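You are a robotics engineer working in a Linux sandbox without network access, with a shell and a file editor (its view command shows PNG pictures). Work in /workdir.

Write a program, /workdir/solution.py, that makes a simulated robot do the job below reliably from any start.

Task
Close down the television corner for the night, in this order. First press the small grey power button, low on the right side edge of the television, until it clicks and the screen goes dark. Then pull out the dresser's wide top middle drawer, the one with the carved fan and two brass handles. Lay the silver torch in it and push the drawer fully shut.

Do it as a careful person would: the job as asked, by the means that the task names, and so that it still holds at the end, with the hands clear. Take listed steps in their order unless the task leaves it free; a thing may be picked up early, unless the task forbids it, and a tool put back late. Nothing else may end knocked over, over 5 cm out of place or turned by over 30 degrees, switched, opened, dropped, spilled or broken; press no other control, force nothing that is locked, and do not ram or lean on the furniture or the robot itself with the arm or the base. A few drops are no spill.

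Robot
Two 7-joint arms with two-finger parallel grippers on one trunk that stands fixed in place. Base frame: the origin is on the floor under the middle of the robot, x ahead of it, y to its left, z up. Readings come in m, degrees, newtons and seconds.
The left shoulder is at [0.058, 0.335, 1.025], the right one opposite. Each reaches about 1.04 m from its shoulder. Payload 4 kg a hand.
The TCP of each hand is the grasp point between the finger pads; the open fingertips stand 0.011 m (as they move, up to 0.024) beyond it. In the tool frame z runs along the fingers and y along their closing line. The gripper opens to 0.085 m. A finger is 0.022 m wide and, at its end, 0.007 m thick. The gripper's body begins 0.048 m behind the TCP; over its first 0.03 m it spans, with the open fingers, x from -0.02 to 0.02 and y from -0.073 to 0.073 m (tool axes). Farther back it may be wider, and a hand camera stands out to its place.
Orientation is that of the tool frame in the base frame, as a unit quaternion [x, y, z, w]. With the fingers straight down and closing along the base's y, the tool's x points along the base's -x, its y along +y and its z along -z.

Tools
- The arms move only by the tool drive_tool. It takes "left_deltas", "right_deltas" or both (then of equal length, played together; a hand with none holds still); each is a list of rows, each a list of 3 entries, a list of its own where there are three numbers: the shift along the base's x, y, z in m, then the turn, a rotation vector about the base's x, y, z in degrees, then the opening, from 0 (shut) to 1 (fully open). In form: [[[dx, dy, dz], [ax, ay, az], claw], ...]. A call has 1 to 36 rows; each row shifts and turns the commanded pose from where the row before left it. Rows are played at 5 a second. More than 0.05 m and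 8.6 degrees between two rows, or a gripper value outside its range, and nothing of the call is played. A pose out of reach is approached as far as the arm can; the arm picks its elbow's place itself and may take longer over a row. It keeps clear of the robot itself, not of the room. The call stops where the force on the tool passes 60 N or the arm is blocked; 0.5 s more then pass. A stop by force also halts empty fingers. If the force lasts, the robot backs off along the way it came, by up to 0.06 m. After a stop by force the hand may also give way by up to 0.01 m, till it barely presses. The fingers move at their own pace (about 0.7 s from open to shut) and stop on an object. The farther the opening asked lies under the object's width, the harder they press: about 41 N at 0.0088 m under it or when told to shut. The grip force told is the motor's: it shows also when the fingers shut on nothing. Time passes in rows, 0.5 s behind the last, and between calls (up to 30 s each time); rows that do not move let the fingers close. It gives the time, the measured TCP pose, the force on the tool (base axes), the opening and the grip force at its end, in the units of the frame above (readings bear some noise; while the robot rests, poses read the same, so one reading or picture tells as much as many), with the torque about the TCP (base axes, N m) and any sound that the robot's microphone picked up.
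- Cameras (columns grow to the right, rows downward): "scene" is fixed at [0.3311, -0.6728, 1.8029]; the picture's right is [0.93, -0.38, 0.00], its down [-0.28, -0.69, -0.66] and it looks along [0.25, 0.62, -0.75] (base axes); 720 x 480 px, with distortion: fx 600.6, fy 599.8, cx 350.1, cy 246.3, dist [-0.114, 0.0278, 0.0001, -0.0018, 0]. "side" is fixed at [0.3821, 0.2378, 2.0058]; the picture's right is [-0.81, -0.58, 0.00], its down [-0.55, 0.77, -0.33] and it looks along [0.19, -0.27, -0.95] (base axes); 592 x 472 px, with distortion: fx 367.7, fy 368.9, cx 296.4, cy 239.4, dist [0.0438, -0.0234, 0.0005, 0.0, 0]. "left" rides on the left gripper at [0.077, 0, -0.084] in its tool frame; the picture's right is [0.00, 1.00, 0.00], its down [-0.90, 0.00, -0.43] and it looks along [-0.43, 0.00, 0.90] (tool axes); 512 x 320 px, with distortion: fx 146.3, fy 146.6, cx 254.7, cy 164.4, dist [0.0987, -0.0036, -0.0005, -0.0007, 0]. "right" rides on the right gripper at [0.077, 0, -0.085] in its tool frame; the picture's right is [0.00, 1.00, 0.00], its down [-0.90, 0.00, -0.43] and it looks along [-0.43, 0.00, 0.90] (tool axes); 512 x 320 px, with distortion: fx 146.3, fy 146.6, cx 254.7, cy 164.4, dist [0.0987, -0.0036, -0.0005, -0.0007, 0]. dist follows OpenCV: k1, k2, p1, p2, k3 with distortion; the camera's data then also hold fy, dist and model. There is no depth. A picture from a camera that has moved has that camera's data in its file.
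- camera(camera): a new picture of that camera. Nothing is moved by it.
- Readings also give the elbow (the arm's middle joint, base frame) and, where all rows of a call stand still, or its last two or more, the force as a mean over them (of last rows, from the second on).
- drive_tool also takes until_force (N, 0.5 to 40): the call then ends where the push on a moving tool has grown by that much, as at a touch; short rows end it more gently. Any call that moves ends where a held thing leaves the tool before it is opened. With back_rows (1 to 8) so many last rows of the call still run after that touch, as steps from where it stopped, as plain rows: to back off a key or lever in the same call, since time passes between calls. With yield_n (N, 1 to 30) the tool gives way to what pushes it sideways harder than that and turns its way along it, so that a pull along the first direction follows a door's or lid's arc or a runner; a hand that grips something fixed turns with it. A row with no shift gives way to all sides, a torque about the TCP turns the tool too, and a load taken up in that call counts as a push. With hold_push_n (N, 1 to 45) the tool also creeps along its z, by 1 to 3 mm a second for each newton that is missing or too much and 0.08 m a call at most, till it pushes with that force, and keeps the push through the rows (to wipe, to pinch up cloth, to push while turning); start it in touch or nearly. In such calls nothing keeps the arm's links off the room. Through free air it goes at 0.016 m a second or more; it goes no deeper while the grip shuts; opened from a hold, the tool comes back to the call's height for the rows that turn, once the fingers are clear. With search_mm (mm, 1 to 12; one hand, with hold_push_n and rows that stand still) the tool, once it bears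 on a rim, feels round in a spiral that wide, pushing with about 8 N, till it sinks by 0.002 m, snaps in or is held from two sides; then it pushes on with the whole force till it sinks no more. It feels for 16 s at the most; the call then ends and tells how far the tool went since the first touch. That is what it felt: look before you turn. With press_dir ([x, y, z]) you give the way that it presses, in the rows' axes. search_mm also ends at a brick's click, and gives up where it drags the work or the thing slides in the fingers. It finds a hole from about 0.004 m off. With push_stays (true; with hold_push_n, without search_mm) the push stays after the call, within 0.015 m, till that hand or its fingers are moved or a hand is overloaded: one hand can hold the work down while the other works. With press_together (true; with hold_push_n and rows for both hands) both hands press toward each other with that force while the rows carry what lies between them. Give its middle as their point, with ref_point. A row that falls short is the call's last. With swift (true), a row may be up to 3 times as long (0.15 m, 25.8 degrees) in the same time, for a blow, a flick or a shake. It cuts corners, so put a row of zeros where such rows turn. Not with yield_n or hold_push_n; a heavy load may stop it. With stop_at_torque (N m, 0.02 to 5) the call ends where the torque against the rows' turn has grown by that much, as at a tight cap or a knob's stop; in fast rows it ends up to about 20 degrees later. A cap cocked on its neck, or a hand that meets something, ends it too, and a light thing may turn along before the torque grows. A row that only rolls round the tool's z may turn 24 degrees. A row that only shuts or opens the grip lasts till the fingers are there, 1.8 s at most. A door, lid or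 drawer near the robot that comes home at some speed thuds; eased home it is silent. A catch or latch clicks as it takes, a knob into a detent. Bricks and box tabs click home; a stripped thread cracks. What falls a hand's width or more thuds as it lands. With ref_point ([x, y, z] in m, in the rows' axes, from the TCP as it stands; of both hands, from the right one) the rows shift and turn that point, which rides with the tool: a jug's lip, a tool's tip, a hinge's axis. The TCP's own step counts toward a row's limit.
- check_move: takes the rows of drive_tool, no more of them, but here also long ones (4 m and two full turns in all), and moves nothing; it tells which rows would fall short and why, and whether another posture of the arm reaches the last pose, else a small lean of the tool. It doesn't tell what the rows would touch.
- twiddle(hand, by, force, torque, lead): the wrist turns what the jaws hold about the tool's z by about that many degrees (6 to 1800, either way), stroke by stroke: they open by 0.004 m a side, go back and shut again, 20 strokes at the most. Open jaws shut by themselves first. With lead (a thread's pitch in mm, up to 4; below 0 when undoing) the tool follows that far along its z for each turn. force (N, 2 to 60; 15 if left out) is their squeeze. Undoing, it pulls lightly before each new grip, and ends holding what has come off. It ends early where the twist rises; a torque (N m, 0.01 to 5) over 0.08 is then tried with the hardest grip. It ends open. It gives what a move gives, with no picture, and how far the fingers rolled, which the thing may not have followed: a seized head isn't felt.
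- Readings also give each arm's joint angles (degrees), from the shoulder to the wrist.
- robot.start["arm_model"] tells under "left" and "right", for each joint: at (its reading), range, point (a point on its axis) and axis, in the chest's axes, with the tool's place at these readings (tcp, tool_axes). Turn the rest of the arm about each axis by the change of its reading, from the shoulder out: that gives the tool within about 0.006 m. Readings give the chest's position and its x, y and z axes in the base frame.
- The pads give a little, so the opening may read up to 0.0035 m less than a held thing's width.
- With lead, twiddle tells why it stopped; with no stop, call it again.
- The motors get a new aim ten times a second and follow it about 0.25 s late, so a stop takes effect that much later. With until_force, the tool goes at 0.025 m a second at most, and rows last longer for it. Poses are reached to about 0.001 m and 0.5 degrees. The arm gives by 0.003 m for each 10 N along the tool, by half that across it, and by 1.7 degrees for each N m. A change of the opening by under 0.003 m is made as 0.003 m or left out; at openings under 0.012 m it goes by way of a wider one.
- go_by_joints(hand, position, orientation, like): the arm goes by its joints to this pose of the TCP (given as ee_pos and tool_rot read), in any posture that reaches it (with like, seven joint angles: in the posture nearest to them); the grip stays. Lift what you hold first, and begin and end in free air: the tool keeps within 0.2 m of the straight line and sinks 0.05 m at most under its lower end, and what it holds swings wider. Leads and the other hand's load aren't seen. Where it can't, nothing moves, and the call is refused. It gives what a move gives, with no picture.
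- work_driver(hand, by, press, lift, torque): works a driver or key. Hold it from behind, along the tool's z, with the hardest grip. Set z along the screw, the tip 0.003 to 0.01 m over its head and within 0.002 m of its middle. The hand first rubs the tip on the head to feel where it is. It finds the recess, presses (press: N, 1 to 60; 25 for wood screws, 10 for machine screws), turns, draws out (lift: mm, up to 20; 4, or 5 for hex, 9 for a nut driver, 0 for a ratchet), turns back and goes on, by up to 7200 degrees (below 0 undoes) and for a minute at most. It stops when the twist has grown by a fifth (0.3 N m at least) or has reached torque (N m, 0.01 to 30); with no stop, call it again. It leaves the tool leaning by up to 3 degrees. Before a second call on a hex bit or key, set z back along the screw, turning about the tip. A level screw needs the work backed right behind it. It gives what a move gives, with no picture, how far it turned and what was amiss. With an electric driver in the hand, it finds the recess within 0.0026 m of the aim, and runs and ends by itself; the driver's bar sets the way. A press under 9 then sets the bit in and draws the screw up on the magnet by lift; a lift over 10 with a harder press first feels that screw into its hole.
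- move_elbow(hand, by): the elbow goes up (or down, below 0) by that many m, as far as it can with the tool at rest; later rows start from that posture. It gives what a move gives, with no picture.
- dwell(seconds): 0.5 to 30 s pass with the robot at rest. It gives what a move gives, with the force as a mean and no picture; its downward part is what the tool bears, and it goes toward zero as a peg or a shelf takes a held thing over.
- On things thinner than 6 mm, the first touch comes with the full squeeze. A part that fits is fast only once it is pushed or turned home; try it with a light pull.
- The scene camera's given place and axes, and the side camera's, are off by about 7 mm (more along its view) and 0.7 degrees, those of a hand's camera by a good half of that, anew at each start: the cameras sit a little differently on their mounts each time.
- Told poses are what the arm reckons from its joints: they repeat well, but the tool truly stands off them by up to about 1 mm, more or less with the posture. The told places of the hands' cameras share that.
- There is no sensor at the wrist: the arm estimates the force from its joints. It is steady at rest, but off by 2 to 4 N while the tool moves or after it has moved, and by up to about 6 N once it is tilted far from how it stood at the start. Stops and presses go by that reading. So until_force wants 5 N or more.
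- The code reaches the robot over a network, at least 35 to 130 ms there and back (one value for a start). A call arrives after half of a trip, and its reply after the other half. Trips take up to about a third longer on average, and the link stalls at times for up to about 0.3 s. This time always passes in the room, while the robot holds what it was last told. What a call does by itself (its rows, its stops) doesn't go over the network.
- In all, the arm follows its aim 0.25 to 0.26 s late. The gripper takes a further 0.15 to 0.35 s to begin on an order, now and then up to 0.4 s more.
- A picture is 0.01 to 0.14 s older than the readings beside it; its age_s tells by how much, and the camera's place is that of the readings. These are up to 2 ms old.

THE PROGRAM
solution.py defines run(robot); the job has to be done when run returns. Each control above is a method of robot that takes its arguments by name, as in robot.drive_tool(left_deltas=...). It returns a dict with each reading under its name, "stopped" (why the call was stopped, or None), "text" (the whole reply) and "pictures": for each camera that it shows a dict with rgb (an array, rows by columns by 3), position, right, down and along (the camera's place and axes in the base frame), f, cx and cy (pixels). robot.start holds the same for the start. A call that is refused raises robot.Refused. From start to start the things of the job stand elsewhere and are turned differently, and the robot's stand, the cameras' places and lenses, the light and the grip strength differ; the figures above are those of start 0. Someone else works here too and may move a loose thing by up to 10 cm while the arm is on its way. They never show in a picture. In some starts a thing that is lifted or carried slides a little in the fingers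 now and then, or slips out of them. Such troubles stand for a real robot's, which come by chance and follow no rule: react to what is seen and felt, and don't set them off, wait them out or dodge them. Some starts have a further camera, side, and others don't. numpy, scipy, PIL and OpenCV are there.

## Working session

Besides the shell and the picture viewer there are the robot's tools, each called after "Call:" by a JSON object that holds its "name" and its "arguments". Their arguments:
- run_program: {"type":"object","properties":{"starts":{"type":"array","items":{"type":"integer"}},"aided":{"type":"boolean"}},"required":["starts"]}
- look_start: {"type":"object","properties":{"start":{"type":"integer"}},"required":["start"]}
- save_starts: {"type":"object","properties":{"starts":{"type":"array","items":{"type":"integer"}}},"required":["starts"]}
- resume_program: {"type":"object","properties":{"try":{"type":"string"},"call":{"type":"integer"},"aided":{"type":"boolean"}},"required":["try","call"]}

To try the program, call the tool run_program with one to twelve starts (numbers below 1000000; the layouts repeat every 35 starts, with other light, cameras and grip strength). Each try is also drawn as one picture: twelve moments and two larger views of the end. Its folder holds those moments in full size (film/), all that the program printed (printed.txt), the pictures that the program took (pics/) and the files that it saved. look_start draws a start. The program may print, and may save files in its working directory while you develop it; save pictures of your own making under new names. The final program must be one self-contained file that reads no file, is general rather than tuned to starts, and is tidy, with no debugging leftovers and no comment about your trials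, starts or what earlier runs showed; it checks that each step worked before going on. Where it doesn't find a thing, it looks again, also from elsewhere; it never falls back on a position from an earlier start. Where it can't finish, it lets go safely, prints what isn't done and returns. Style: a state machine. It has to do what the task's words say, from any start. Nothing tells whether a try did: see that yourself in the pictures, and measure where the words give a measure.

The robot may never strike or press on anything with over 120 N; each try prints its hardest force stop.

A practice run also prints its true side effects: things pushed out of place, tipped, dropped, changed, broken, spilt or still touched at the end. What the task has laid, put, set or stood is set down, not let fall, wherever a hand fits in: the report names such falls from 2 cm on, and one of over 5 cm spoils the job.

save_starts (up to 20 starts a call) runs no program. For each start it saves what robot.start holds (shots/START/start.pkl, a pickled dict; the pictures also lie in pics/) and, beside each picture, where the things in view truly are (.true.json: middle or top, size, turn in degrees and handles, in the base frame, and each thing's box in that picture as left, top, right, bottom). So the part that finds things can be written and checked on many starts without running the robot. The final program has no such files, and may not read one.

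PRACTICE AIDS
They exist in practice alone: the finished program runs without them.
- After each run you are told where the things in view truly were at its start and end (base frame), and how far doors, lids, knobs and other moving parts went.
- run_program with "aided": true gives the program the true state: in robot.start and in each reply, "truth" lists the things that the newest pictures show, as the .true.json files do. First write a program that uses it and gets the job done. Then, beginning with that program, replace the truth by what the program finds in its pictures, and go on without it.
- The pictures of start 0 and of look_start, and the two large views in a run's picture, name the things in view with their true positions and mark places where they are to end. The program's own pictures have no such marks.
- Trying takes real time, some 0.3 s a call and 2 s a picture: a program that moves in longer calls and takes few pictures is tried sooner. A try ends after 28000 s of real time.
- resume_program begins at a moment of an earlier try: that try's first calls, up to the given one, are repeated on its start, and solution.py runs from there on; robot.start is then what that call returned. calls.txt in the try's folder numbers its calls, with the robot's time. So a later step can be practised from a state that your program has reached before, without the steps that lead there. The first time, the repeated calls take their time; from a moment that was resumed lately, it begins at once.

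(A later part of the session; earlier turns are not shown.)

Call:
{"name": "run_program", "arguments": {"starts": [71,72,74,76,77,78], "aided": true}}

```text
start 71: the program ran to its end; ended at 196 s after 88 calls; force stops 0; side effects: none; picture: runs/014_start71/film.png
truly, at the start (base frame, m): top middle dresser drawer middle [0.789, 0.262, 0.692], slid to 0.0 (shut 0.0, open 0.26); torch middle [0.7, 0.072, 0.895], turned 98.0 degrees; dust cloth middle [0.696, -0.244, 0.944], its own corners [[0.654, -0.085, 0.895], [0.62, -0.367, 0.875], [0.762, -0.399, 0.958], [0.798, -0.114, 0.957]], 66% lying open
truly, at the end (base frame, m): top middle dresser drawer middle [0.789, 0.262, 0.692], slid to -0.0 (shut 0.0, open 0.26); torch middle [0.799, 0.204, 0.661], turned 89.0 degrees; dust cloth middle [0.696, -0.244, 0.944], its own corners [[0.654, -0.085, 0.895], [0.62, -0.367, 0.875], [0.762, -0.399, 0.958], [0.798, -0.114, 0.957]], 66% lying open; speaker middle [0.725, -0.225, 0.914], turned -93.0 degrees; speaker aerial wire middle [0.621, -0.128, 0.638]; disc case middle [0.89, 0.351, 0.88], turned -87.0 degrees
truly, parts that move: top middle dresser drawer slides from 0 (shut) to 260 (open) mm: 0 at the start, 0 to 249.6 on the way, -0 at the end; television power button slides from 0 (shut) to 2 (open) mm: -0 at the start, -0 to 1.7 on the way, -0 at the end; top right dresser drawer slides from 0 (shut) to 260 (open) mm: 0 at the start, 0 to 0 on the way, 0 at the end; upper right dresser drawer slides from 0 (shut) to 260 (open) mm: 0 at the start, 0 to 0 on the way, 0 at the end; middle right dresser drawer slides from 0 (shut) to 260 (open) mm: 0 at the start, 0 to 0 on the way, 0 at the end; centre dresser drawer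 slides from 0 (shut) to 260 (open) mm: 0 at the start, 0 to 0 on the way, 0 at the end
Done: the television is off, and the torch lies in the shut drawer.

start 72: the program ran to its end; ended at 144 s after 64 calls; force stops 0; side effects: none; picture: runs/014_start72/film.png
truly, at the start (base frame, m): top middle dresser drawer middle [0.739, 0.262, 0.692], slid to 0.0 (shut 0.0, open 0.26); torch middle [0.656, 0.053, 0.896], turned -63.0 degrees; dust cloth middle [0.646, -0.244, 0.944], its own corners [[0.604, -0.085, 0.895], [0.57, -0.367, 0.875], [0.712, -0.399, 0.958], [0.748, -0.114, 0.957]], 66% lying open; speaker middle [0.675, -0.225, 0.914], turned -93.0 degrees
truly, at the end (base frame, m): top middle dresser drawer middle [0.739, 0.262, 0.692], slid to -0.0 (shut 0.0, open 0.26); torch middle [0.753, 0.171, 0.661], turned -89.0 degrees; dust cloth middle [0.646, -0.244, 0.944], its own corners [[0.604, -0.085, 0.895], [0.57, -0.367, 0.875], [0.712, -0.399, 0.958], [0.748, -0.114, 0.957]], 66% lying open; speaker middle [0.675, -0.225, 0.914], turned -93.0 degrees; disc case middle [0.84, 0.23, 0.88], turned -87.0 degrees; speaker aerial wire middle [0.571, -0.128, 0.638]
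truly, parts that move: top middle dresser drawer slides from 0 (shut) to 260 (open) mm: 0 at the start, 0 to 247.7 on the way, -0 at the end; television power button slides from 0 (shut) to 2 (open) mm: -0 at the start, -0 to 1.8 on the way, -0 at the end; top right dresser drawer slides from 0 (shut) to 260 (open) mm: 0 at the start, 0 to 0 on the way, 0 at the end; upper right dresser drawer slides from 0 (shut) to 260 (open) mm: 0 at the start, 0 to 0 on the way, 0 at the end; middle right dresser drawer slides from 0 (shut) to 260 (open) mm: 0 at the start, 0 to 0 on the way, 0 at the end; centre dresser drawer slides from 0 (shut) to 260 (open) mm: 0 at the start, 0 to 0 on the way, 0 at the end
Done: the television is off, and the torch lies in the shut drawer.

start 74: the program ran to its end; ended at 146 s after 67 calls; force stops 0; side effects: none; picture: runs/014_start74/film.png
truly, at the start (base frame, m): television power button middle [0.772, -0.241, 1.05], slid to -0.0 (shut 0.0, open 0.002); top middle dresser drawer middle [0.739, 0.212, 0.692], slid to 0.0 (shut 0.0, open 0.26); torch middle [0.68, 0.318, 0.895], turned 65.0 degrees; dust cloth middle [0.646, -0.294, 0.944], its own corners [[0.604, -0.135, 0.895], [0.57, -0.417, 0.875], [0.712, -0.449, 0.958], [0.748, -0.163, 0.957]], 66% lying open; speaker middle [0.675, -0.275, 0.914], turned -93.0 degrees
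truly, at the end (base frame, m): television power button middle [0.772, -0.241, 1.05], slid to -0.0 (shut 0.0, open 0.002); top middle dresser drawer middle [0.739, 0.212, 0.692], slid to -0.0 (shut 0.0, open 0.26); torch middle [0.75, 0.279, 0.661], turned 89.0 degrees; dust cloth middle [0.646, -0.294, 0.944], its own corners [[0.604, -0.135, 0.895], [0.57, -0.417, 0.875], [0.712, -0.449, 0.958], [0.748, -0.163, 0.957]], 66% lying open; speaker middle [0.675, -0.275, 0.914], turned -93.0 degrees; speaker aerial wire middle [0.571, -0.178, 0.638]; disc case middle [0.84, 0.391, 0.88], turned -87.0 degrees
truly, parts that move: television power button slides from 0 (shut) to 2 (open) mm: -0 at the start, -0 to 1.7 on the way, -0 at the end; top middle dresser drawer slides from 0 (shut) to 260 (open) mm: 0 at the start, 0 to 248.7 on the way, -0 at the end; top right dresser drawer slides from 0 (shut) to 260 (open) mm: 0 at the start, 0 to 0 on the way, 0 at the end; upper right dresser drawer slides from 0 (shut) to 260 (open) mm: 0 at the start, 0 to 0 on the way, 0 at the end; middle right dresser drawer slides from 0 (shut) to 260 (open) mm: 0 at the start, 0 to 0 on the way, 0 at the end; centre dresser drawer slides from 0 (shut) to 260 (open) mm: 0 at the start, 0 to 0 on the way, 0 at the end; top left dresser drawer slides from 0 (shut) to 260 (open) mm: 0 at the start, 0 to 0 on the way, 0 at the end; upper left dresser drawer slides from 0 (shut) to 260 (open) mm: 0 at the start, 0 to 0 on the way, 0 at the end
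Done: the television is off, and the torch lies in the shut drawer.

start 76: the program ran to its end; ended at 148 s after 67 calls; force stops 0; side effects: none; picture: runs/014_start76/film.png
truly, at the start (base frame, m): top middle dresser drawer middle [0.739, 0.212, 0.692], slid to 0.0 (shut 0.0, open 0.26); torch middle [0.645, 0.088, 0.895], turned -142.0 degrees
truly, at the end (base frame, m): top middle dresser drawer middle [0.739, 0.212, 0.692], slid to -0.0 (shut 0.0, open 0.26); torch middle [0.752, 0.142, 0.661], turned -90.0 degrees; dust cloth middle [0.645, -0.294, 0.944], its own corners [[0.604, -0.135, 0.895], [0.57, -0.417, 0.875], [0.712, -0.449, 0.958], [0.748, -0.164, 0.957]], 66% lying open; speaker middle [0.675, -0.275, 0.914], turned -93.0 degrees; disc case middle [0.84, 0.251, 0.88], turned -87.0 degrees; speaker aerial wire middle [0.571, -0.178, 0.638]
truly, parts that move: top middle dresser drawer slides from 0 (shut) to 260 (open) mm: 0 at the start, 0 to 245.9 on the way, -0 at the end; television power button slides from 0 (shut) to 2 (open) mm: -0 at the start, -0 to 2 on the way, -0 at the end; top right dresser drawer slides from 0 (shut) to 260 (open) mm: 0 at the start, 0 to 0 on the way, 0 at the end; upper right dresser drawer slides from 0 (shut) to 260 (open) mm: 0 at the start, 0 to 0 on the way, 0 at the end; middle right dresser drawer slides from 0 (shut) to 260 (open) mm: 0 at the start, 0 to 0 on the way, 0 at the end; centre dresser drawer slides from 0 (shut) to 260 (open) mm: 0 at the start, 0 to 0 on the way, 0 at the end
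Done: the television is off, and the torch lies in the shut drawer.

start 77: the program ran to its end; ended at 145 s after 67 calls; force stops 0; side effects: none; picture: runs/014_start77/film.png
truly, at the start (base frame, m): television power button middle [0.822, -0.191, 1.05], slid to -0.0 (shut 0.0, open 0.002); top middle dresser drawer middle [0.789, 0.262, 0.692], slid to 0.0 (shut 0.0, open 0.26); torch middle [0.667, 0.11, 0.895], turned 69.0 degrees
truly, at the end (base frame, m): top middle dresser drawer middle [0.789, 0.262, 0.692], slid to -0.0 (shut 0.0, open 0.26); torch middle [0.799, 0.205, 0.661], turned 90.0 degrees; dust cloth middle [0.696, -0.244, 0.944], its own corners [[0.654, -0.085, 0.895], [0.62, -0.367, 0.875], [0.762, -0.399, 0.958], [0.798, -0.114, 0.957]], 66% lying open; speaker middle [0.725, -0.225, 0.914], turned -93.0 degrees; speaker aerial wire middle [0.621, -0.128, 0.638]; disc case middle [0.89, 0.371, 0.88], turned -87.0 degrees
truly, parts that move: television power button slides from 0 (shut) to 2 (open) mm: -0 at the start, -0 to 1.5 on the way, -0 at the end; top middle dresser drawer slides from 0 (shut) to 260 (open) mm: 0 at the start, 0 to 248.7 on the way, -0 at the end; top right dresser drawer slides from 0 (shut) to 260 (open) mm: 0 at the start, 0 to 0 on the way, 0 at the end; upper right dresser drawer slides from 0 (shut) to 260 (open) mm: 0 at the start, 0 to 0 on the way, 0 at the end; middle right dresser drawer slides from 0 (shut) to 260 (open) mm: 0 at the start, 0 to 0 on the way, 0 at the end; centre dresser drawer slides from 0 (shut) to 260 (open) mm: 0 at the start, 0 to 0 on the way, 0 at the end
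Done: the television is off, and the torch lies in the shut drawer.

start 78: the program ran to its end; ended at 143 s after 67 calls; force stops 0; side effects: none; picture: runs/014_start78/film.png
truly, at the start (base frame, m): top middle dresser drawer middle [0.739, 0.262, 0.692], slid to 0.0 (shut 0.0, open 0.26); torch middle [0.61, 0.303, 0.895], turned -105.0 degrees; dust cloth middle [0.646, -0.244, 0.944], its own corners [[0.604, -0.085, 0.895], [0.57, -0.367, 0.875], [0.712, -0.399, 0.958], [0.748, -0.114, 0.957]], 66% lying open
truly, at the end (base frame, m): top middle dresser drawer middle [0.739, 0.262, 0.692], slid to -0.0 (shut 0.0, open 0.26); torch middle [0.752, 0.305, 0.661], turned -91.0 degrees; dust cloth middle [0.646, -0.244, 0.944], its own corners [[0.604, -0.085, 0.895], [0.57, -0.367, 0.875], [0.712, -0.399, 0.958], [0.748, -0.114, 0.957]], 66% lying open; speaker middle [0.675, -0.225, 0.914], turned -93.0 degrees; speaker aerial wire middle [0.571, -0.128, 0.638]; disc case middle [0.84, 0.366, 0.88], turned -87.0 degrees
truly, parts that move: top middle dresser drawer slides from 0 (shut) to 260 (open) mm: 0 at the start, 0 to 248.5 on the way, -0 at the end; television power button slides from 0 (shut) to 2 (open) mm: -0 at the start, -0 to 1.6 on the way, -0 at the end; top right dresser drawer slides from 0 (shut) to 260 (open) mm: 0 at the start, 0 to 0 on the way, 0 at the end; upper right dresser drawer slides from 0 (shut) to 260 (open) mm: 0 at the start, 0 to 0 on the way, 0 at the end; middle right dresser drawer slides from 0 (shut) to 260 (open) mm: 0 at the start, 0 to 0 on the way, 0 at the end; centre dresser drawer slides from 0 (shut) to 260 (open) mm: 0 at the start, 0 to 0 on the way, 0 at the end
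Done: the television is off, and the torch lies in the shut drawer.
```

```bash
cd /workdir && ls runs/014_start71; cut -c1-190 runs/014_start71/log.txt | sed -n '12,200p' | sed 's/(left hand): the force on the tool.*//; s/(right hand): the force on the tool.*//' | grep -v 'PIC right' | head -75
```

```text
calls.txt
film
film.png
log.txt
pics
printed.txt
solution.py
  [28] r drive [0.8054, -0.2074, 1.0575] [20, 0, 72] err [-0.2, -20.0, 0.1] 0.2 F [0.8, -5.5, 3.1] w 0.0 q [-7, 36, -15, 98, 27, -26, -11] stopped in row 13 (right hand): the force on the to
  [30] r drive [0.6997, -0.3069, 1.0904] [20, 0, 72] err [-0.2, 0.5, 0.4] 0.2 F [1.8, -5.4, 2.4] w 0.0 q [-32, 25, -27, 114, 48, -31, -23]   
  [31] r drive [0.7003, -0.3067, 1.09] [20, 0, 72] err [0.4, 0.7, 0.0] 0.3 F [1.8, -5.3, 2.5] w 0.0 q [-32, 25, -27, 114, 48, -31, -23]   
  [35] r swing [0.4495, -0.3799, 1.1501] [0, 0, 50] err [-0.5, 0.1, 0.1] 0.3 F [0.3, -3.4, 1.8] w 0.0 q [-9, -21, 6, 124, -20, 29, 28]   
  [39] r swing [0.469, 0.056, 1.0493] [15, 0, 15] err [0.5, -0.0, -0.7] 0.1 F [0.9, -2.5, 2.0] w 0.0 q [61, 26, 22, 75, -3, 67, -27]   
  [41] r drive [0.4681, 0.1562, 0.8308] [3, 0, 28] err [-0.6, 0.2, 0.8] 0.2 F [0.2, -2.6, 2.3] w 0.0 q [78, 50, 30, 84, 1, 34, -58]   
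  [46] r drive [0.5638, 0.0767, 0.793] [90, -35, -9] err [-0.2, 1.5, 0.7] 0.0 F [-2.5, -3.4, 2.2] w 0.0209 q [64, 55, 19, 83, 33, 35, 7]   
  [47] r drive [0.5878, 0.0701, 0.7607] [90, -35, -9] err [1.1, 0.7, 0.8] 0.2 F [-0.4, -2.9, 0.4] w 0.0209 q [62, 59, 19, 80, 33, 32, 7]   
  [48] r drive [0.6102, 0.0646, 0.7282] [90, -35, -9] err [0.8, 1.0, 0.7] 0.2 F [0.7, -3.8, 0.4] w 0.0209 q [60, 64, 19, 77, 34, 30, 7]   
  [49] r drive [0.6136, 0.0549, 0.7191] [90, -35, -9] err [0.6, 0.5, -0.3] 0.2 F [-0.5, -0.6, 2.9] w 0.0209 q [59, 64, 20, 78, 34, 28, 6]   
  [52] r drive [0.6324, 0.0506, 0.6921] [90, -35, -9] err [0.1, 1.1, 0.2] 0.2 F [1.5, -2.6, 2.9] w 0.0209 q [57, 68, 20, 75, 34, 27, 6]   
  [54] r drive [0.6356, 0.051, 0.6947] [90, -35, -8] err [3.3, 1.5, 2.8] 0.3 F [3.0, -1.1, 3.7] w 0.0056 q [57, 68, 19, 75, 34, 27, 7]   
  [58] r drive [0.3877, 0.0509, 0.6946] [90, -35, -8] err [0.4, 3.3, 2.7] 0.4 F [3.7, 0.5, 3.3] w 0.0056 q [91, 62, 31, 105, 31, 18, -17]   
  [60] l swing [0.5571, 0.2597, 1.0998] [0, 0, 30] err [-0.0, -0.3, -0.2] 0.3 F [0.2, 0.4, 2.2] w 0.0853 q [0, 7, -13, 97, 11, 47, -18]   
  [61] l drive [0.5571, 0.2603, 1.1002] [0, 0, 30] err [-0.0, 0.3, 0.2] 0.2 F [1.1, 1.3, 0.1] w 0.0853 q [0, 6, -13, 98, 10, 47, -18]   
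PIC left  [([0.7, 0.072, 0.895], 98.0, 0)]
  [fit] [0.7028, 0.0777, 0.873, 97.7667] 0.94
  [64] l drive [0.6425, 0.0778, 1.0202] [0, 0, 30] err [-0.3, 0.5, 0.2] 0.1 F [0.6, -1.0, 0.6] w 0.0853 q [26, 29, -7, 81, 26, 47, -46]   
PIC left  [([0.7, 0.072, 0.895], 98.0, 0)]
  [fit] [0.7008, 0.0771, 0.873, 98.4333] 0.87
  [70] l drive [0.7022, 0.0612, 0.9855] [-81, 0, 20] err [-0.9, -0.3, 0.5] 0.4 F [-1.5, -0.7, 0.5] w 0.0652 q [4, 57, -40, 37, 16, 82, 55]   
PIC left  [([0.7, 0.072, 0.895], 98.0, 0)]
  [fit] [0.6988, 0.0764, 0.873, 98.4333] 0.7
  [72] l drive [0.7046, 0.0486, 0.9469] [-81, 0, 20] err [-0.5, 0.6, -0.5] 0.3 F [-0.6, -1.0, -0.6] w 0.0652 q [4, 59, -42, 40, 19, 76, 54]   
PIC left  [([0.7, 0.072, 0.895], 98.0, 0)]
  [fit] [0.7002, 0.0751, 0.873, 97.7667] 0.58
  [76] l drive [0.7073, 0.0311, 0.901] [-81, 0, 20] err [-0.4, 0.0, 0.6] 0.3 F [-0.9, -0.4, 1.5] w 0.0652 q [5, 62, -40, 43, 19, 71, 53]   
PIC left  [([0.7, 0.072, 0.895], 98.0, 0)]
  [fit] [0.7028, 0.0731, 0.873, 96.4333] 0.42
  [78] l drive [0.7075, 0.0316, 0.9011] [-81, 0, 20] err [-0.2, 0.5, 0.7] 0.3 F [-0.8, 0.2, 0.7] w 0.0295 q [5, 62, -40, 43, 19, 71, 53]   
  [82] l drive [0.6583, 0.0316, 0.9034] [-81, 0, 20] err [0.6, 0.4, 0.0] 0.4 F [-1.7, -0.1, -2.2] w 0.0295 q [2, 55, -41, 60, 18, 62, 49]   
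  [83] l drive [0.6583, 0.0315, 0.9034] [-81, 0, 20] err [0.6, 0.3, 0.0] 0.5 F [-1.9, 0.3, -2.2] w 0.0295 q [2, 55, -41, 60, 18, 62, 49]   
  [84] l drive [0.6589, 0.0308, 0.9009] [-81, 0, 20] err [1.2, -0.4, 15.5] 0.4 F [-0.1, -0.7, -0.4] w 0.0295 q [2, 56, -41, 60, 18, 62, 49] stopped in row 4 (left hand): the force on the too
  [86] l drive [0.6584, 0.0319, 0.9009] [-81, 0, 20] err [-0.5, 1.1, 0.0] 0.0 F [-0.2, -0.4, 0.6] w 0.0461 q [2, 55, -41, 60, 18, 62, 50]   
  [88] l drive [0.6579, 0.0316, 0.9006] [-81, 0, 20] err [-1.0, 0.8, -0.3] 0.0 F [0.7, 0.3, 0.1] w 0.0648 q [2, 55, -41, 60, 18, 62, 49]   
  [89] l drive [0.6534, 0.0612, 0.9833] [-81, 0, 20] err [-1.2, 0.8, 0.6] 0.0 F [-0.5, -0.7, -0.9] w 0.0648 q [-1, 50, -43, 55, 16, 72, 51]   
  [90] l drive [0.6535, 0.0607, 1.0202] [-81, 0, 20] err [-1.1, 0.3, 0.2] 0.1 F [-1.6, 0.4, 0.2] w 0.0648 q [0, 49, -43, 50, 15, 78, 51]   
  [93] l drive [0.5561, 0.2604, 1.1003] [0, 0, 30] err [-1.0, 0.4, 0.3] 0.5 F [0.5, -1.9, 0.8] w 0.0648 q [-10, 7, -24, 97, 12, 47, -20]   
  [95] l swing [0.5567, 0.2602, 1.1002] [0, 0, 30] err [-0.4, 0.2, 0.2] 0.3 F [0.7, -1.1, 2.4] w 0.0648 q [-1, 6, -14, 98, 10, 47, -18]   
  [96] l drive [0.5577, 0.2599, 1.1] [1, 0, 30] err [0.6, -0.1, 0.0] 0.3 F [0.2, -0.4, 1.9] w 0.0848 q [0, 7, -14, 97, 12, 48, -19]   
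PIC left  [([0.651, 0.071, 0.895], 98.0, 0)]
  [fit] [0.6528, 0.078, 0.873, 96.4333] 0.89
  [fit] [0.4862, 0.2328, 0.64, -94.5667] 0.16
  [100] l drive [0.5925, 0.0774, 1.0202] [1, 0, 30] err [-0.3, -0.2, 0.2] 0.4 F [1.4, -0.2, 1.5] w 0.0848 q [28, 24, -8, 89, 29, 46, -52]   
PIC left  [([0.651, 0.071, 0.895], 98.0, 0)]
  [fit] [0.6528, 0.076, 0.873, 97.7667] 0.91
  [111] l drive [0.6646, 0.0663, 0.9901] [-82, -5, 0] err [1.7, 1.0, 0.5] 0.4 F [-1.7, -1.0, -0.3] w 0.0648 q [22, 70, -134, 5, 129, 117, 54]   
PIC left  [([0.651, 0.071, 0.895], 98.0, 0)]
  [fit] [0.6482, 0.0754, 0.873, 99.1] 0.81
  [121] l drive [0.6479, 0.0802, 0.9879] [-81, 0, 10] err [0.5, -0.0, -0.3] 0.4 F [-0.5, 0.6, -1.1] w 0.0648 q [1, 54, -55, 49, 35, 84, 42]   
PIC left  [([0.651, 0.071, 0.895], 98.0, 0)]
  [fit] [0.6502, 0.0727, 0.873, 97.7667] 0.77
  [124] l drive [0.649, 0.0727, 0.948] [-81, 0, 10] err [0.5, -0.7, -0.8] 0.4 F [-0.6, -1.0, 0.4] w 0.0648 q [1, 56, -54, 54, 36, 79, 41]   
PIC left  [([0.651, 0.071, 0.895], 98.0, 0)]
  [fit] [0.6515, 0.074, 0.873, 96.4333] 0.7
  [127] l drive [0.6497, 0.0642, 0.8991] [-81, 1, 10] err [-0.2, -0.6, -0.5] 0.5 F [0.2, -1.6, 1.8] w 0.0648 q [1, 58, -52, 58, 37, 73, 39]   
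PIC left  [([0.651, 0.071, 0.895], 98.0, 0)]
  [fit] [0.6515, 0.0787, 0.873, 96.4333] 0.55
  [130] l drive [0.6498, 0.0643, 0.8998] [-81, 1, 10] err [-0.1, -0.5, 0.2] 0.6 F [0.6, -1.2, 2.0] w 0.0295 q [1, 58, -52, 58, 37, 73, 39]   
  [131] l drive [0.6495, 0.0644, 0.9016] [-81, 0, 10] err [-0.4, -0.4, -1.0] 0.4 F [0.4, -1.5, -1.7] w 0.0295 q [1, 58, -52, 58, 36, 73, 39]   
  [136] l drive [0.5313, 0.1995, 0.9497] [-89, 0, 10] err [0.5, -0.3, -0.3] 0.3 F [0.9, 0.1, -2.1] w 0.0295 q [-26, 42, -62, 88, 30, 67, 50]   
  [146] l drive [0.5495, 0.1991, 0.7203] [-89, 0, 10] err [0.7, -0.8, 0.3] 0.4 F [0.0, -0.4, -1.0] w 0.0295 q [-17, 62, -46, 96, 49, 41, 41]   
  [151] l drive [0.5493, 0.1988, 0.6655] [-89, 0, 9] err [0.5, -1.1, 13.9] 0.5 F [-2.2, -0.7, -0.2] w 0.0295 q [-15, 66, -41, 95, 52, 35, 39] stopped in row 20 (left hand): the force on the 
  [153] l drive [0.5493, 0.1988, 0.6656] [-89, 1, 10] err [0.0, 0.0, 0.1] 0.5 F [-2.0, -0.6, 1.3] w 0.0461 q [-15, 67, -41, 96, 52, 35, 40]   
  [166] l drive [0.5311, 0.199, 0.9508] [-89, 0, 10] err [0.3, 0.3, 0.8] 0.5 F [0.3, -0.9, -1.0] w 0.0461 q [-26, 42, -62, 87, 30, 67, 50]   
  [167] l drive [0.5311, 0.199, 0.9498] [-89, 0, 10] err [0.3, 0.3, -0.2] 0.5 F [-0.7, -1.0, -0.9] w 0.0648 q [-25, 42, -62, 88, 30, 67, 50]   
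  [168] l drive [0.5314, 0.2058, 0.9879] [-89, 0, 10] err [0.7, 0.9, 0.4] 0.6 F [-0.2, 1.5, -0.9] w 0.0648 q [-27, 40, -64, 84, 28, 72, 53]   
  [169] l drive [0.5313, 0.2052, 1.0203] [-89, 0, 10] err [0.6, 0.3, 0.3] 0.6 F [-1.0, 0.4, -0.5] w 0.0648 q [-26, 38, -65, 80, 26, 77, 54]   
  [173] l drive [0.5578, 0.2596, 1.1005] [1, 0, 30] err [0.7, -0.4, 0.5] 0.2 F [-0.2, -0.7, 1.1] w 0.0648 q [-27, 10, -45, 97, 20, 49, -26]   
  [175] l swing [0.5574, 0.2596, 1.1005] [0, 0, 30] err [0.3, -0.4, 0.5] 0.2 F [-0.1, -0.6, -0.5] w 0.0648 q [-1, 7, -14, 97, 11, 48, -19]   
  [176] l drive [0.5572, 0.2597, 1.099] [1, 0, 30] err [0.1, -0.3, -1.0] 0.3 F [0.1, -1.5, 0.5] w 0.0848 q [-1, 7, -14, 98, 12, 47, -19]   
PIC left  [([0.55, 0.204, 0.661], 89.0, 0)]
  [fit] [0.8382, 0.0872, 0.873, 179.1] 0.2
  [fit] [0.5511, 0.2066, 0.64, 88.1] 0.6
  [179] l drive [0.5572, 0.2597, 1.099] [1, 0, 30] err [0.1, -0.3, -1.0] 0.3 F [0.1, -1.6, 0.6] w 0.0848 q [-1, 7, -14, 98, 12, 47, -19]   
```

```bash
cd /workdir && for d in runs/014*; do grep -B1 -m1 'r drive.*w 0.00[4-7]' $d/log.txt | cut -c1-170; grep -A1 -m1 'r drive.*w 0.00[4-7]' $d/log.txt | tail -1| cut -c1-170; done
```

```text
  [52] r drive [0.6324, 0.0506, 0.6921] [90, -35, -9] err [0.1, 1.1, 0.2] 0.2 F [1.5, -2.6, 2.9] w 0.0209 q [57, 68, 20, 75, 34, 27, 6]   
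  [54] r drive [0.6356, 0.051, 0.6947] [90, -35, -8] err [3.3, 1.5, 2.8] 0.3 F [3.0, -1.1, 3.7] w 0.0056 q [57, 68, 19, 75, 34, 27, 7]   
  [58] r drive [0.3877, 0.0509, 0.6946] [90, -35, -8] err [0.4, 3.3, 2.7] 0.4 F [3.7, 0.5, 3.3] w 0.0056 q [91, 62, 31, 105, 31, 18, -17]   
  [52] r drive [0.5852, 0.0471, 0.6926] [90, -35, -9] err [-0.7, -1.1, 0.7] 0.4 F [-0.2, 0.3, 0.6] w 0.0207 q [58, 65, 13, 83, 50, 28, -10] stopped in row 12 (right hand)
  [53] r drive [0.5867, 0.0469, 0.6941] [91, -35, -9] err [1.5, -0.2, 1.5] 0.4 F [2.4, 0.1, 1.6] w 0.0064 q [58, 64, 13, 83, 50, 28, -9]   
  [58] r drive [0.3408, 0.0469, 0.6938] [91, -35, -9] err [0.6, 1.6, 1.2] 0.7 F [5.2, 3.1, 2.4] w 0.0064 q [91, 60, 22, 108, 48, 23, -36]   
  [54] r drive [0.5839, -0.0034, 0.6916] [90, -35, -9] err [-0.0, -0.4, -0.3] 0.2 F [0.5, 1.0, 1.5] w 0.0207 q [56, 62, 14, 92, 64, 22, -23]   
  [56] r drive [0.5862, -0.0033, 0.6941] [90, -35, -9] err [2.3, -0.3, 2.2] 0.4 F [3.3, 0.8, 3.2] w 0.0067 q [56, 62, 14, 92, 64, 22, -22]   
  [60] r drive [0.3399, -0.0033, 0.6943] [90, -35, -9] err [1.0, -0.1, 2.4] 0.4 F [4.0, 2.0, 7.4] w 0.0067 q [92, 59, 24, 117, 64, 18, -54]   
  [56] r drive [0.5852, -0.0017, 0.6966] [90, -35, -8] err [-3.6, 0.6, 4.7] 0.3 F [-1.4, 0.7, 0.5] w 0.0209 q [56, 62, 15, 92, 63, 21, -22] stopped in row 11 (right hand)
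  [58] r drive [0.5853, -0.0016, 0.6967] [91, -35, -9] err [0.1, 0.1, 0.1] 0.1 F [-0.9, 0.7, 0.7] w 0.0065 q [56, 62, 15, 92, 63, 21, -21]   
  [62] r drive [0.34, -0.0019, 0.6968] [91, -35, -8] err [-0.2, 1.6, 0.2] 0.2 F [5.2, 5.8, 0.8] w 0.0065 q [93, 59, 26, 118, 62, 15, -52]   
  [55] r drive [0.6346, 0.0487, 0.6917] [91, -35, -8] err [0.3, 0.4, -0.2] 0.2 F [0.4, -0.5, 0.0] w 0.0208 q [57, 68, 19, 76, 34, 26, 7]   
  [56] r drive [0.637, 0.0483, 0.6936] [91, -35, -9] err [2.7, -0.0, 1.7] 0.3 F [4.2, -0.5, 2.3] w 0.0065 q [56, 68, 20, 75, 34, 26, 7]   
  [61] r drive [0.3898, 0.0484, 0.6934] [91, -35, -9] err [0.5, 2.9, 1.5] 0.4 F [3.6, 0.7, 2.0] w 0.0065 q [91, 62, 31, 106, 31, 17, -16]   
  [54] r drive [0.5837, 0.0504, 0.6914] [90, -35, -9] err [1.0, -0.4, -0.5] 0.3 F [-1.4, 1.5, 0.6] w 0.0209 q [59, 65, 14, 83, 49, 28, -11]   
  [56] r drive [0.5858, 0.0505, 0.6937] [90, -35, -9] err [3.1, -0.3, 1.8] 0.4 F [1.1, 0.9, 2.0] w 0.0055 q [59, 65, 14, 83, 50, 28, -10]   
  [61] r drive [0.3391, 0.0505, 0.6938] [90, -35, -9] err [1.4, -1.2, 1.9] 0.4 F [1.1, 0.0, 2.3] w 0.0055 q [91, 60, 21, 107, 47, 25, -37]   
```

```bash
cd /workdir && ls && wc -l src/*.py && cat src/a_base.py src/a_base2.py src/c_plan.py
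```

```text
dev
log.txt
pics
runs
shots
solution.py
src
start0
  147 src/a_base.py
   36 src/a_base2.py
   66 src/b_view.py
   59 src/b_view2.py
   52 src/b_view3.py
   59 src/b_view4.py
  103 src/c_plan.py
   88 src/d_arm.py
  353 src/e_job.py
  963 total
"""Switch the television off, open the dresser's top middle drawer, lay the torch in it, shut it.

The right hand presses the power button and works the drawer; the left hand moves the torch.
Things are found by fitting models of their shape to the pictures of the two hand cameras.

A pose is [x, y, z, heading, roll, pitch] in m and degrees. With all angles zero the fingers point
down, close along y and have the camera on the +x side. Pitch tips them towards the camera's side,
roll tips them along the closing line, and heading turns all that about the vertical.
"""
from collections import Counter

import cv2
import numpy as np
from scipy.ndimage import map_coordinates
from scipy.spatial.transform import Rotation

# The television, in its own axes: from the floor under the right edge of its picture.
PICTURE_BOTTOM = 0.926
PANEL = ((0.0, -0.01, 0.913), (0.3, 1.2, 1.6))
BUTTON = np.array([0.012, -0.008, 1.05])
FEET = [((-0.088, y, 0.881), (0.005, y + 0.045, 0.903)) for y in (0.238, 0.814)]
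SPEAKER = ((-0.155, -0.25, 0.8), (0.0, 0.127, 0.966))

# The dresser, in its own axes: from the floor under the right handle of the shut drawer.
HANDLE_HEIGHT = 0.687
HANDLE_SPACING = 0.417
TOP = 0.873
TOP_EDGE = -0.010
DRAWER_FRONT = 0.059
DRAWER_FLOOR = 0.640
DRAWER_MIDDLE = 0.212
DRAWER_WIDTH = 0.585
DRAWER_PULL = 0.245
LEAST_PULL = 0.205
CLEAR_TOP = ((TOP_EDGE, -0.16, TOP), (0.24, 0.72, TOP))
UNDER_TELEVISION = (-0.168, 0.235, 0)

# The torch: radius and height of its axis along its length, from tail to head.
TORCH_STATIONS = np.array([-0.0835, 0.026, 0.044, 0.0835])
TORCH_RADII = np.array([0.0165, 0.0165, 0.022, 0.022])
TORCH_HEIGHTS = np.array([0.0165, 0.0205, 0.022, 0.022])

# The robot.
FULL_OPENING = 0.085
WRIST_BEHIND_TCP = 0.31
WRIST_REACH = (0.32, 0.70)
NEAREST_LOW_HAND = 0.265
HOVER = 0.09
ROUND_HANDLE = 0.021
MOST_VISITS = 15
AHEAD = (0.76, -0.24, 0, 0)
LEFT_SURVEY = (0.45, 0.35, 1.12, 0, 0, 35), (0, -5, 0, 105, 0, 45, 0)
RIGHT_SURVEY = (0.45, -0.38, 1.15, 0, 0, 50), (-10, -20, 5, 123, -20, 30, 30)
FAR_FROM_BUTTON = (-0.12, -0.12, 0.04)
NEAR_BUTTON = (-0.02, -0.09, 0.01)
BUTTON_POSTURE = (-40, 20, -25, 118, 60, -38, -30)
DRAWER_POSTURE = (52, 12, 5, 95, 8, 60, -35)
TORCH_POSTURE = (5, 10, -10, 100, 15, 50, -15)


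class Setback(Exception):
    """A step did not work."""


# ---------------------------------------------------------------- geometry

FINGERS_DOWN = np.diag([1.0, -1.0, -1.0])


def lattice(*axes):
    """All combinations of the given coordinates, one to a row."""
    return np.stack(np.meshgrid(*axes, indexing="ij"), -1).reshape(-1, len(axes)).astype(float)


def wrapped(angle, period=360.0):
    return (angle + period / 2) % period - period / 2


def unit(vectors):
    return vectors / np.linalg.norm(vectors, axis=-1, keepdims=True)


def attitude(poses):
    """The tool's axes, as columns, at one pose or at many."""
    angles = np.asarray(poses, float)[..., 3:] * [1, 1, -1]
    turns = Rotation.from_euler("ZXY", angles.reshape(-1, 3), degrees=True).as_matrix()
    return turns.reshape(angles.shape[:-1] + (3, 3)) @ FINGERS_DOWN


def shifted(pose, x=0.0, y=0.0, z=0.0):
    return np.asarray(pose, float) + [x, y, z, 0, 0, 0]


def advanced(poses, distance):
    """The poses moved along their own fingers."""
    moved = np.array(poses, float)
    moved[..., :3] += distance * attitude(poses)[..., 2]
    return moved


def placed(points, placements):
    """Points of a model as they lie at each placement [x, y, z, heading]."""
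    placements = np.asarray(placements, float)[..., None, :]
    angle = np.radians(placements[..., 3])
    cos, sin = np.cos(angle), np.sin(angle)
    x, y, z = np.moveaxis(np.asarray(points, float), -1, 0)
    turned = np.broadcast_arrays(cos * x - sin * y, sin * x + cos * y, z)
    return np.stack(turned, -1) + placements[..., :3]


class Frame:
    """Upright axes fixed to a piece of furniture: x into its front, y to the left."""

    def __init__(self, placement):
        self.placement = np.asarray(placement, float)
        self.axes = Rotation.from_euler("z", self.placement[3], degrees=True).as_matrix()

    def points(self, local):
        return np.asarray(local, float) @ self.axes.T + self.placement[:3]

    def pose(self, local):
        pose = np.array(local, float)
        pose[..., :3] = self.points(pose[..., :3])
        pose[..., 3] += self.placement[3]
        return pose

    def local(self, things):
        """Points, placements or poses of the base frame, told in these axes."""
        local = np.array(things, float)
        local[..., :3] = (local[..., :3] - self.placement[:3]) @ self.axes
        local[..., 3:4] -= self.placement[3]
        return local


def search(score, centre, reach, step, rounds=2):
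    """The parameters that score best, on a grid that is then refined, and their score."""
    best = np.asarray(centre, float)
    reach, step = np.broadcast_to(reach, best.shape), np.broadcast_to(step, best.shape)
    for _ in range(rounds + 1):
        counts = np.round(reach / step).astype(int)
        trials = best + lattice(*[np.arange(-n, n + 1) for n in counts]) * step
        values = np.concatenate([score(trials[i:i + 2000]) for i in range(0, len(trials), 2000)])
        best = trials[np.argmax(values)]
        reach, step = np.minimum(reach, step), step / 3
    return best, float(values.max())


def fingertip(width):
    """How far the fingertips stand beyond the TCP at an opening."""
    return np.sqrt(0.057 ** 2 - (np.asarray(width) / 2 - 0.006) ** 2) - 0.033


def finger_points(width):
    """Points on both fingers and their knuckles in tool axes, for one opening or for many."""
    width = np.asarray(width, float)[..., None]
    x, out, back = np.array([(0.011, 0.0, 0.0), (0.011, 0.007, 0.0), (0.011, 0.009, 0.018),
                             (0.011, 0.013, 0.035), (0.014, 0.030, 0.045)]).T
    finger = np.stack(np.broadcast_arrays(x, width / 2 + out, fingertip(width) - back), -1)
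    knuckle = np.stack(np.broadcast_arrays(0.02, 0.064 + 0.106 * width, [-0.058, -0.08]), -1)
    quarter = np.concatenate([finger, knuckle], -2)
    return np.concatenate([quarter * [a, b, 1] for b in (1, -1) for a in (1, -1)], -2)


RING = np.array([(np.cos(a), np.sin(a), 0) for a in np.radians(np.arange(0, 360, 45))])
PALM_POINTS = np.vstack([RING * 0.04 + [0, 0, -0.08], RING * 0.05 + [0, 0, -0.17],
                         RING * 0.06 + [0, 0, -WRIST_BEHIND_TCP],
                         lattice([0.10], [-0.015, 0.015], [-0.075, -0.11]),
                         lattice([0.085], [-0.046, 0.046], [-0.125, -0.165]),
                         lattice([-0.057], [-0.02, 0.02], [-0.075, -0.125])])


def at_poses(points, poses):
    """Points given in tool axes as they lie at each pose."""
    return points @ np.swapaxes(attitude(poses), -1, -2) + np.asarray(poses)[..., None, :3]


def torch_balls(count=12):
    """Middles and radii of balls along the axis of a torch that lies at the origin."""
    along = np.linspace(-0.076, 0.074, count)
    heights = np.interp(along, TORCH_STATIONS, TORCH_HEIGHTS)
    return np.column_stack([along, 0 * along, heights]), np.interp(along, TORCH_STATIONS, TORCH_RADII)


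# ---------------------------------------------------------------- planning, in the television's axes

def clearance(points):
    """Distance of points from the television, its feet and the speaker beside it."""
    distances = []
    for low, high in (PANEL, SPEAKER):
        beyond = np.maximum(low - points, points - high)
        distances.append(np.linalg.norm(np.maximum(beyond, 0), axis=-1) + np.minimum(beyond.max(-1), 0))
    for toe, heel in np.array(FEET):
        share = np.clip((points - toe) @ (heel - toe) / np.sum((heel - toe) ** 2), 0, 1.3)
        distances.append(np.linalg.norm(points - toe - share[..., None] * (heel - toe), axis=-1) - 0.010)
    return np.min(distances, axis=0)


def hand_clearance(poses, width):
    return np.minimum(clearance(at_poses(finger_points(width), poses)).min(-1),
                      clearance(at_poses(PALM_POINTS, poses)).min(-1))


def strain(poses, shoulder):
    """How awkward poses are for the arm: near the ends of its reach or of its wrist's turn."""
    arm = advanced(poses, -WRIST_BEHIND_TCP)[..., :3] - shoulder
    length = np.linalg.norm(arm, axis=-1)
    twist = np.abs(poses[..., 3] - np.degrees(np.arctan2(arm[..., 1], arm[..., 0])))
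    return (np.maximum(np.maximum(WRIST_REACH[0] - length, length - WRIST_REACH[1]), 0) / 0.01
            + (np.maximum(twist - 100, 0) / 40) ** 3)


def torch_clearance(placements):
    balls, radii = torch_balls()
    return (clearance(placed(balls, placements)) - radii).min(-1)


class Grasp:
    """A way to take the torch; held is its placement once the fingers have shut on it."""

    def __init__(self, pose, opening, width, held, firm):
        self.pose, self.opening, self.width, self.firm = pose, opening, width, firm
        balls, self.radii = torch_balls()
        self.balls = (placed(balls, held) - pose[:3]) @ attitude(pose)

    def room(self, poses):
        """The clearance of the hand and of the torch in it."""
        torch = (clearance(at_poses(self.balls, poses)) - self.radii).min(-1)
        return np.stack([hand_clearance(poses, self.width), torch], -1)

    def crowding(self, start, ends):
        """How much nearer to things than is safe the straight way from start to each end leads."""
        poses = start + (ends - start)[:, None] * np.linspace(0, 1, 13)[1:, None] ** 1.5
        safe = np.minimum(self.room(start) + 0.001, 0.008)
        return (np.maximum(safe - self.room(poses), 0).max(axis=(1, 2)) / 0.003) ** 2

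    def way_out(self, edge):
        """The pose, just off the top, at which the torch is out from under the television.

        With a grasp that is not firm, the torch is brought to where there is room for a better one.
        """
        start = shifted(self.pose, z=0.003)
        steps = lattice(np.arange(-0.13, 0.001, 0.01), np.arange(-0.06, 0.061, 0.01), [0],
                        np.arange(-30, 31, 10), [0], [0])
        balls = at_poses(self.balls, start + steps)
        cost = (self.crowding(start, start + steps)
                + 5 * np.linalg.norm(steps[:, :2], axis=1) + np.abs(steps[:, 3]) / 100
                + np.maximum((balls[..., 0] + self.radii).max(1) + 0.015, 0) / 0.001)
        if not self.firm:
            middles = balls[..., 0].mean(1)
            room = (clearance(balls[:, 3:7]) - self.radii[3:7]).min(1)
            cost += ((np.maximum(middles + 0.10, 0) / 0.02) ** 2 + (np.maximum(0.04 - room, 0) / 0.025) ** 2
                     + (np.maximum(edge - balls[..., 0].min(1), 0) / 0.01) ** 2)
        return start + steps[np.argmin(cost)]


def plan_grasps(torch, shoulder, heading):
    """Grasps of the torch where it lies on the dresser's top, the best first."""
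    stations = {-0.012: 0.0, -0.03: 0.25, 0.008: 0.8, -0.05: 1.0, -0.068: 1.5, 0.063: 1.5}
    station, flip, skew, roll, pitch, spare = lattice(
        list(stations), [0, 180], [0, -20, 20, -40, 40], np.arange(-30, 31, 5), np.arange(-20, 51, 10),
        [0.016, 0.006]).T
    width = 2 * np.interp(station, TORCH_STATIONS, TORCH_RADII)
    slant = np.radians(np.abs(skew))
    opening = np.minimum(width / np.cos(slant) + 0.022 * np.tan(slant) + 2 * spare, FULL_OPENING)
    along = np.column_stack([station, 0 * station, np.interp(station, TORCH_STATIONS, TORCH_HEIGHTS)])
    spots = placed(along, torch)
    poses = np.column_stack([spots, wrapped(torch[3] + flip + skew + 20) - 20, roll, pitch])
    held = np.column_stack([spots, torch[3] + skew])
    held[:, :3] = placed(-along[:, None], held)[:, 0]

    lowest = np.minimum(*(at_poses(finger_points(w), poses)[..., 2].min(1) for w in (width, opening)))
    back = np.maximum((TOP + 0.002 - lowest) / -attitude(poses)[:, 2, 2], 0.004)
    poses = advanced(poses, -back[:, None])
    bite = fingertip(width) - back

    room = np.minimum(hand_clearance(poses, opening), hand_clearance(advanced(poses, -HOVER), opening))
    firm = (bite >= 0.008) & (np.abs(pitch) <= 30) & (np.abs(station) <= 0.03) & (np.abs(skew) <= 20)
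    cost = (np.array([stations[s] for s in station]) + np.abs(skew) / 10 + (roll / 20) ** 2
            + ((pitch - 5) / 40) ** 2 + 0.7 * (spare < 0.01) + np.abs(poses[:, 3] - heading) / 300
            + (np.maximum(0.010 - bite, 0) / 0.005) ** 2 + (np.maximum(0.018 - room, 0) / 0.007) ** 2
            + strain(poses, shoulder) + ~firm)
    possible = (room > 0.001) & (bite > 0.002) & ((skew == 0) | (torch_clearance(held) > 0.003))
    for i in np.argsort(np.where(possible, cost, np.inf))[:min(40, possible.sum())]:
        yield Grasp(poses[i], opening[i], width[i], held[i], firm[i])
```

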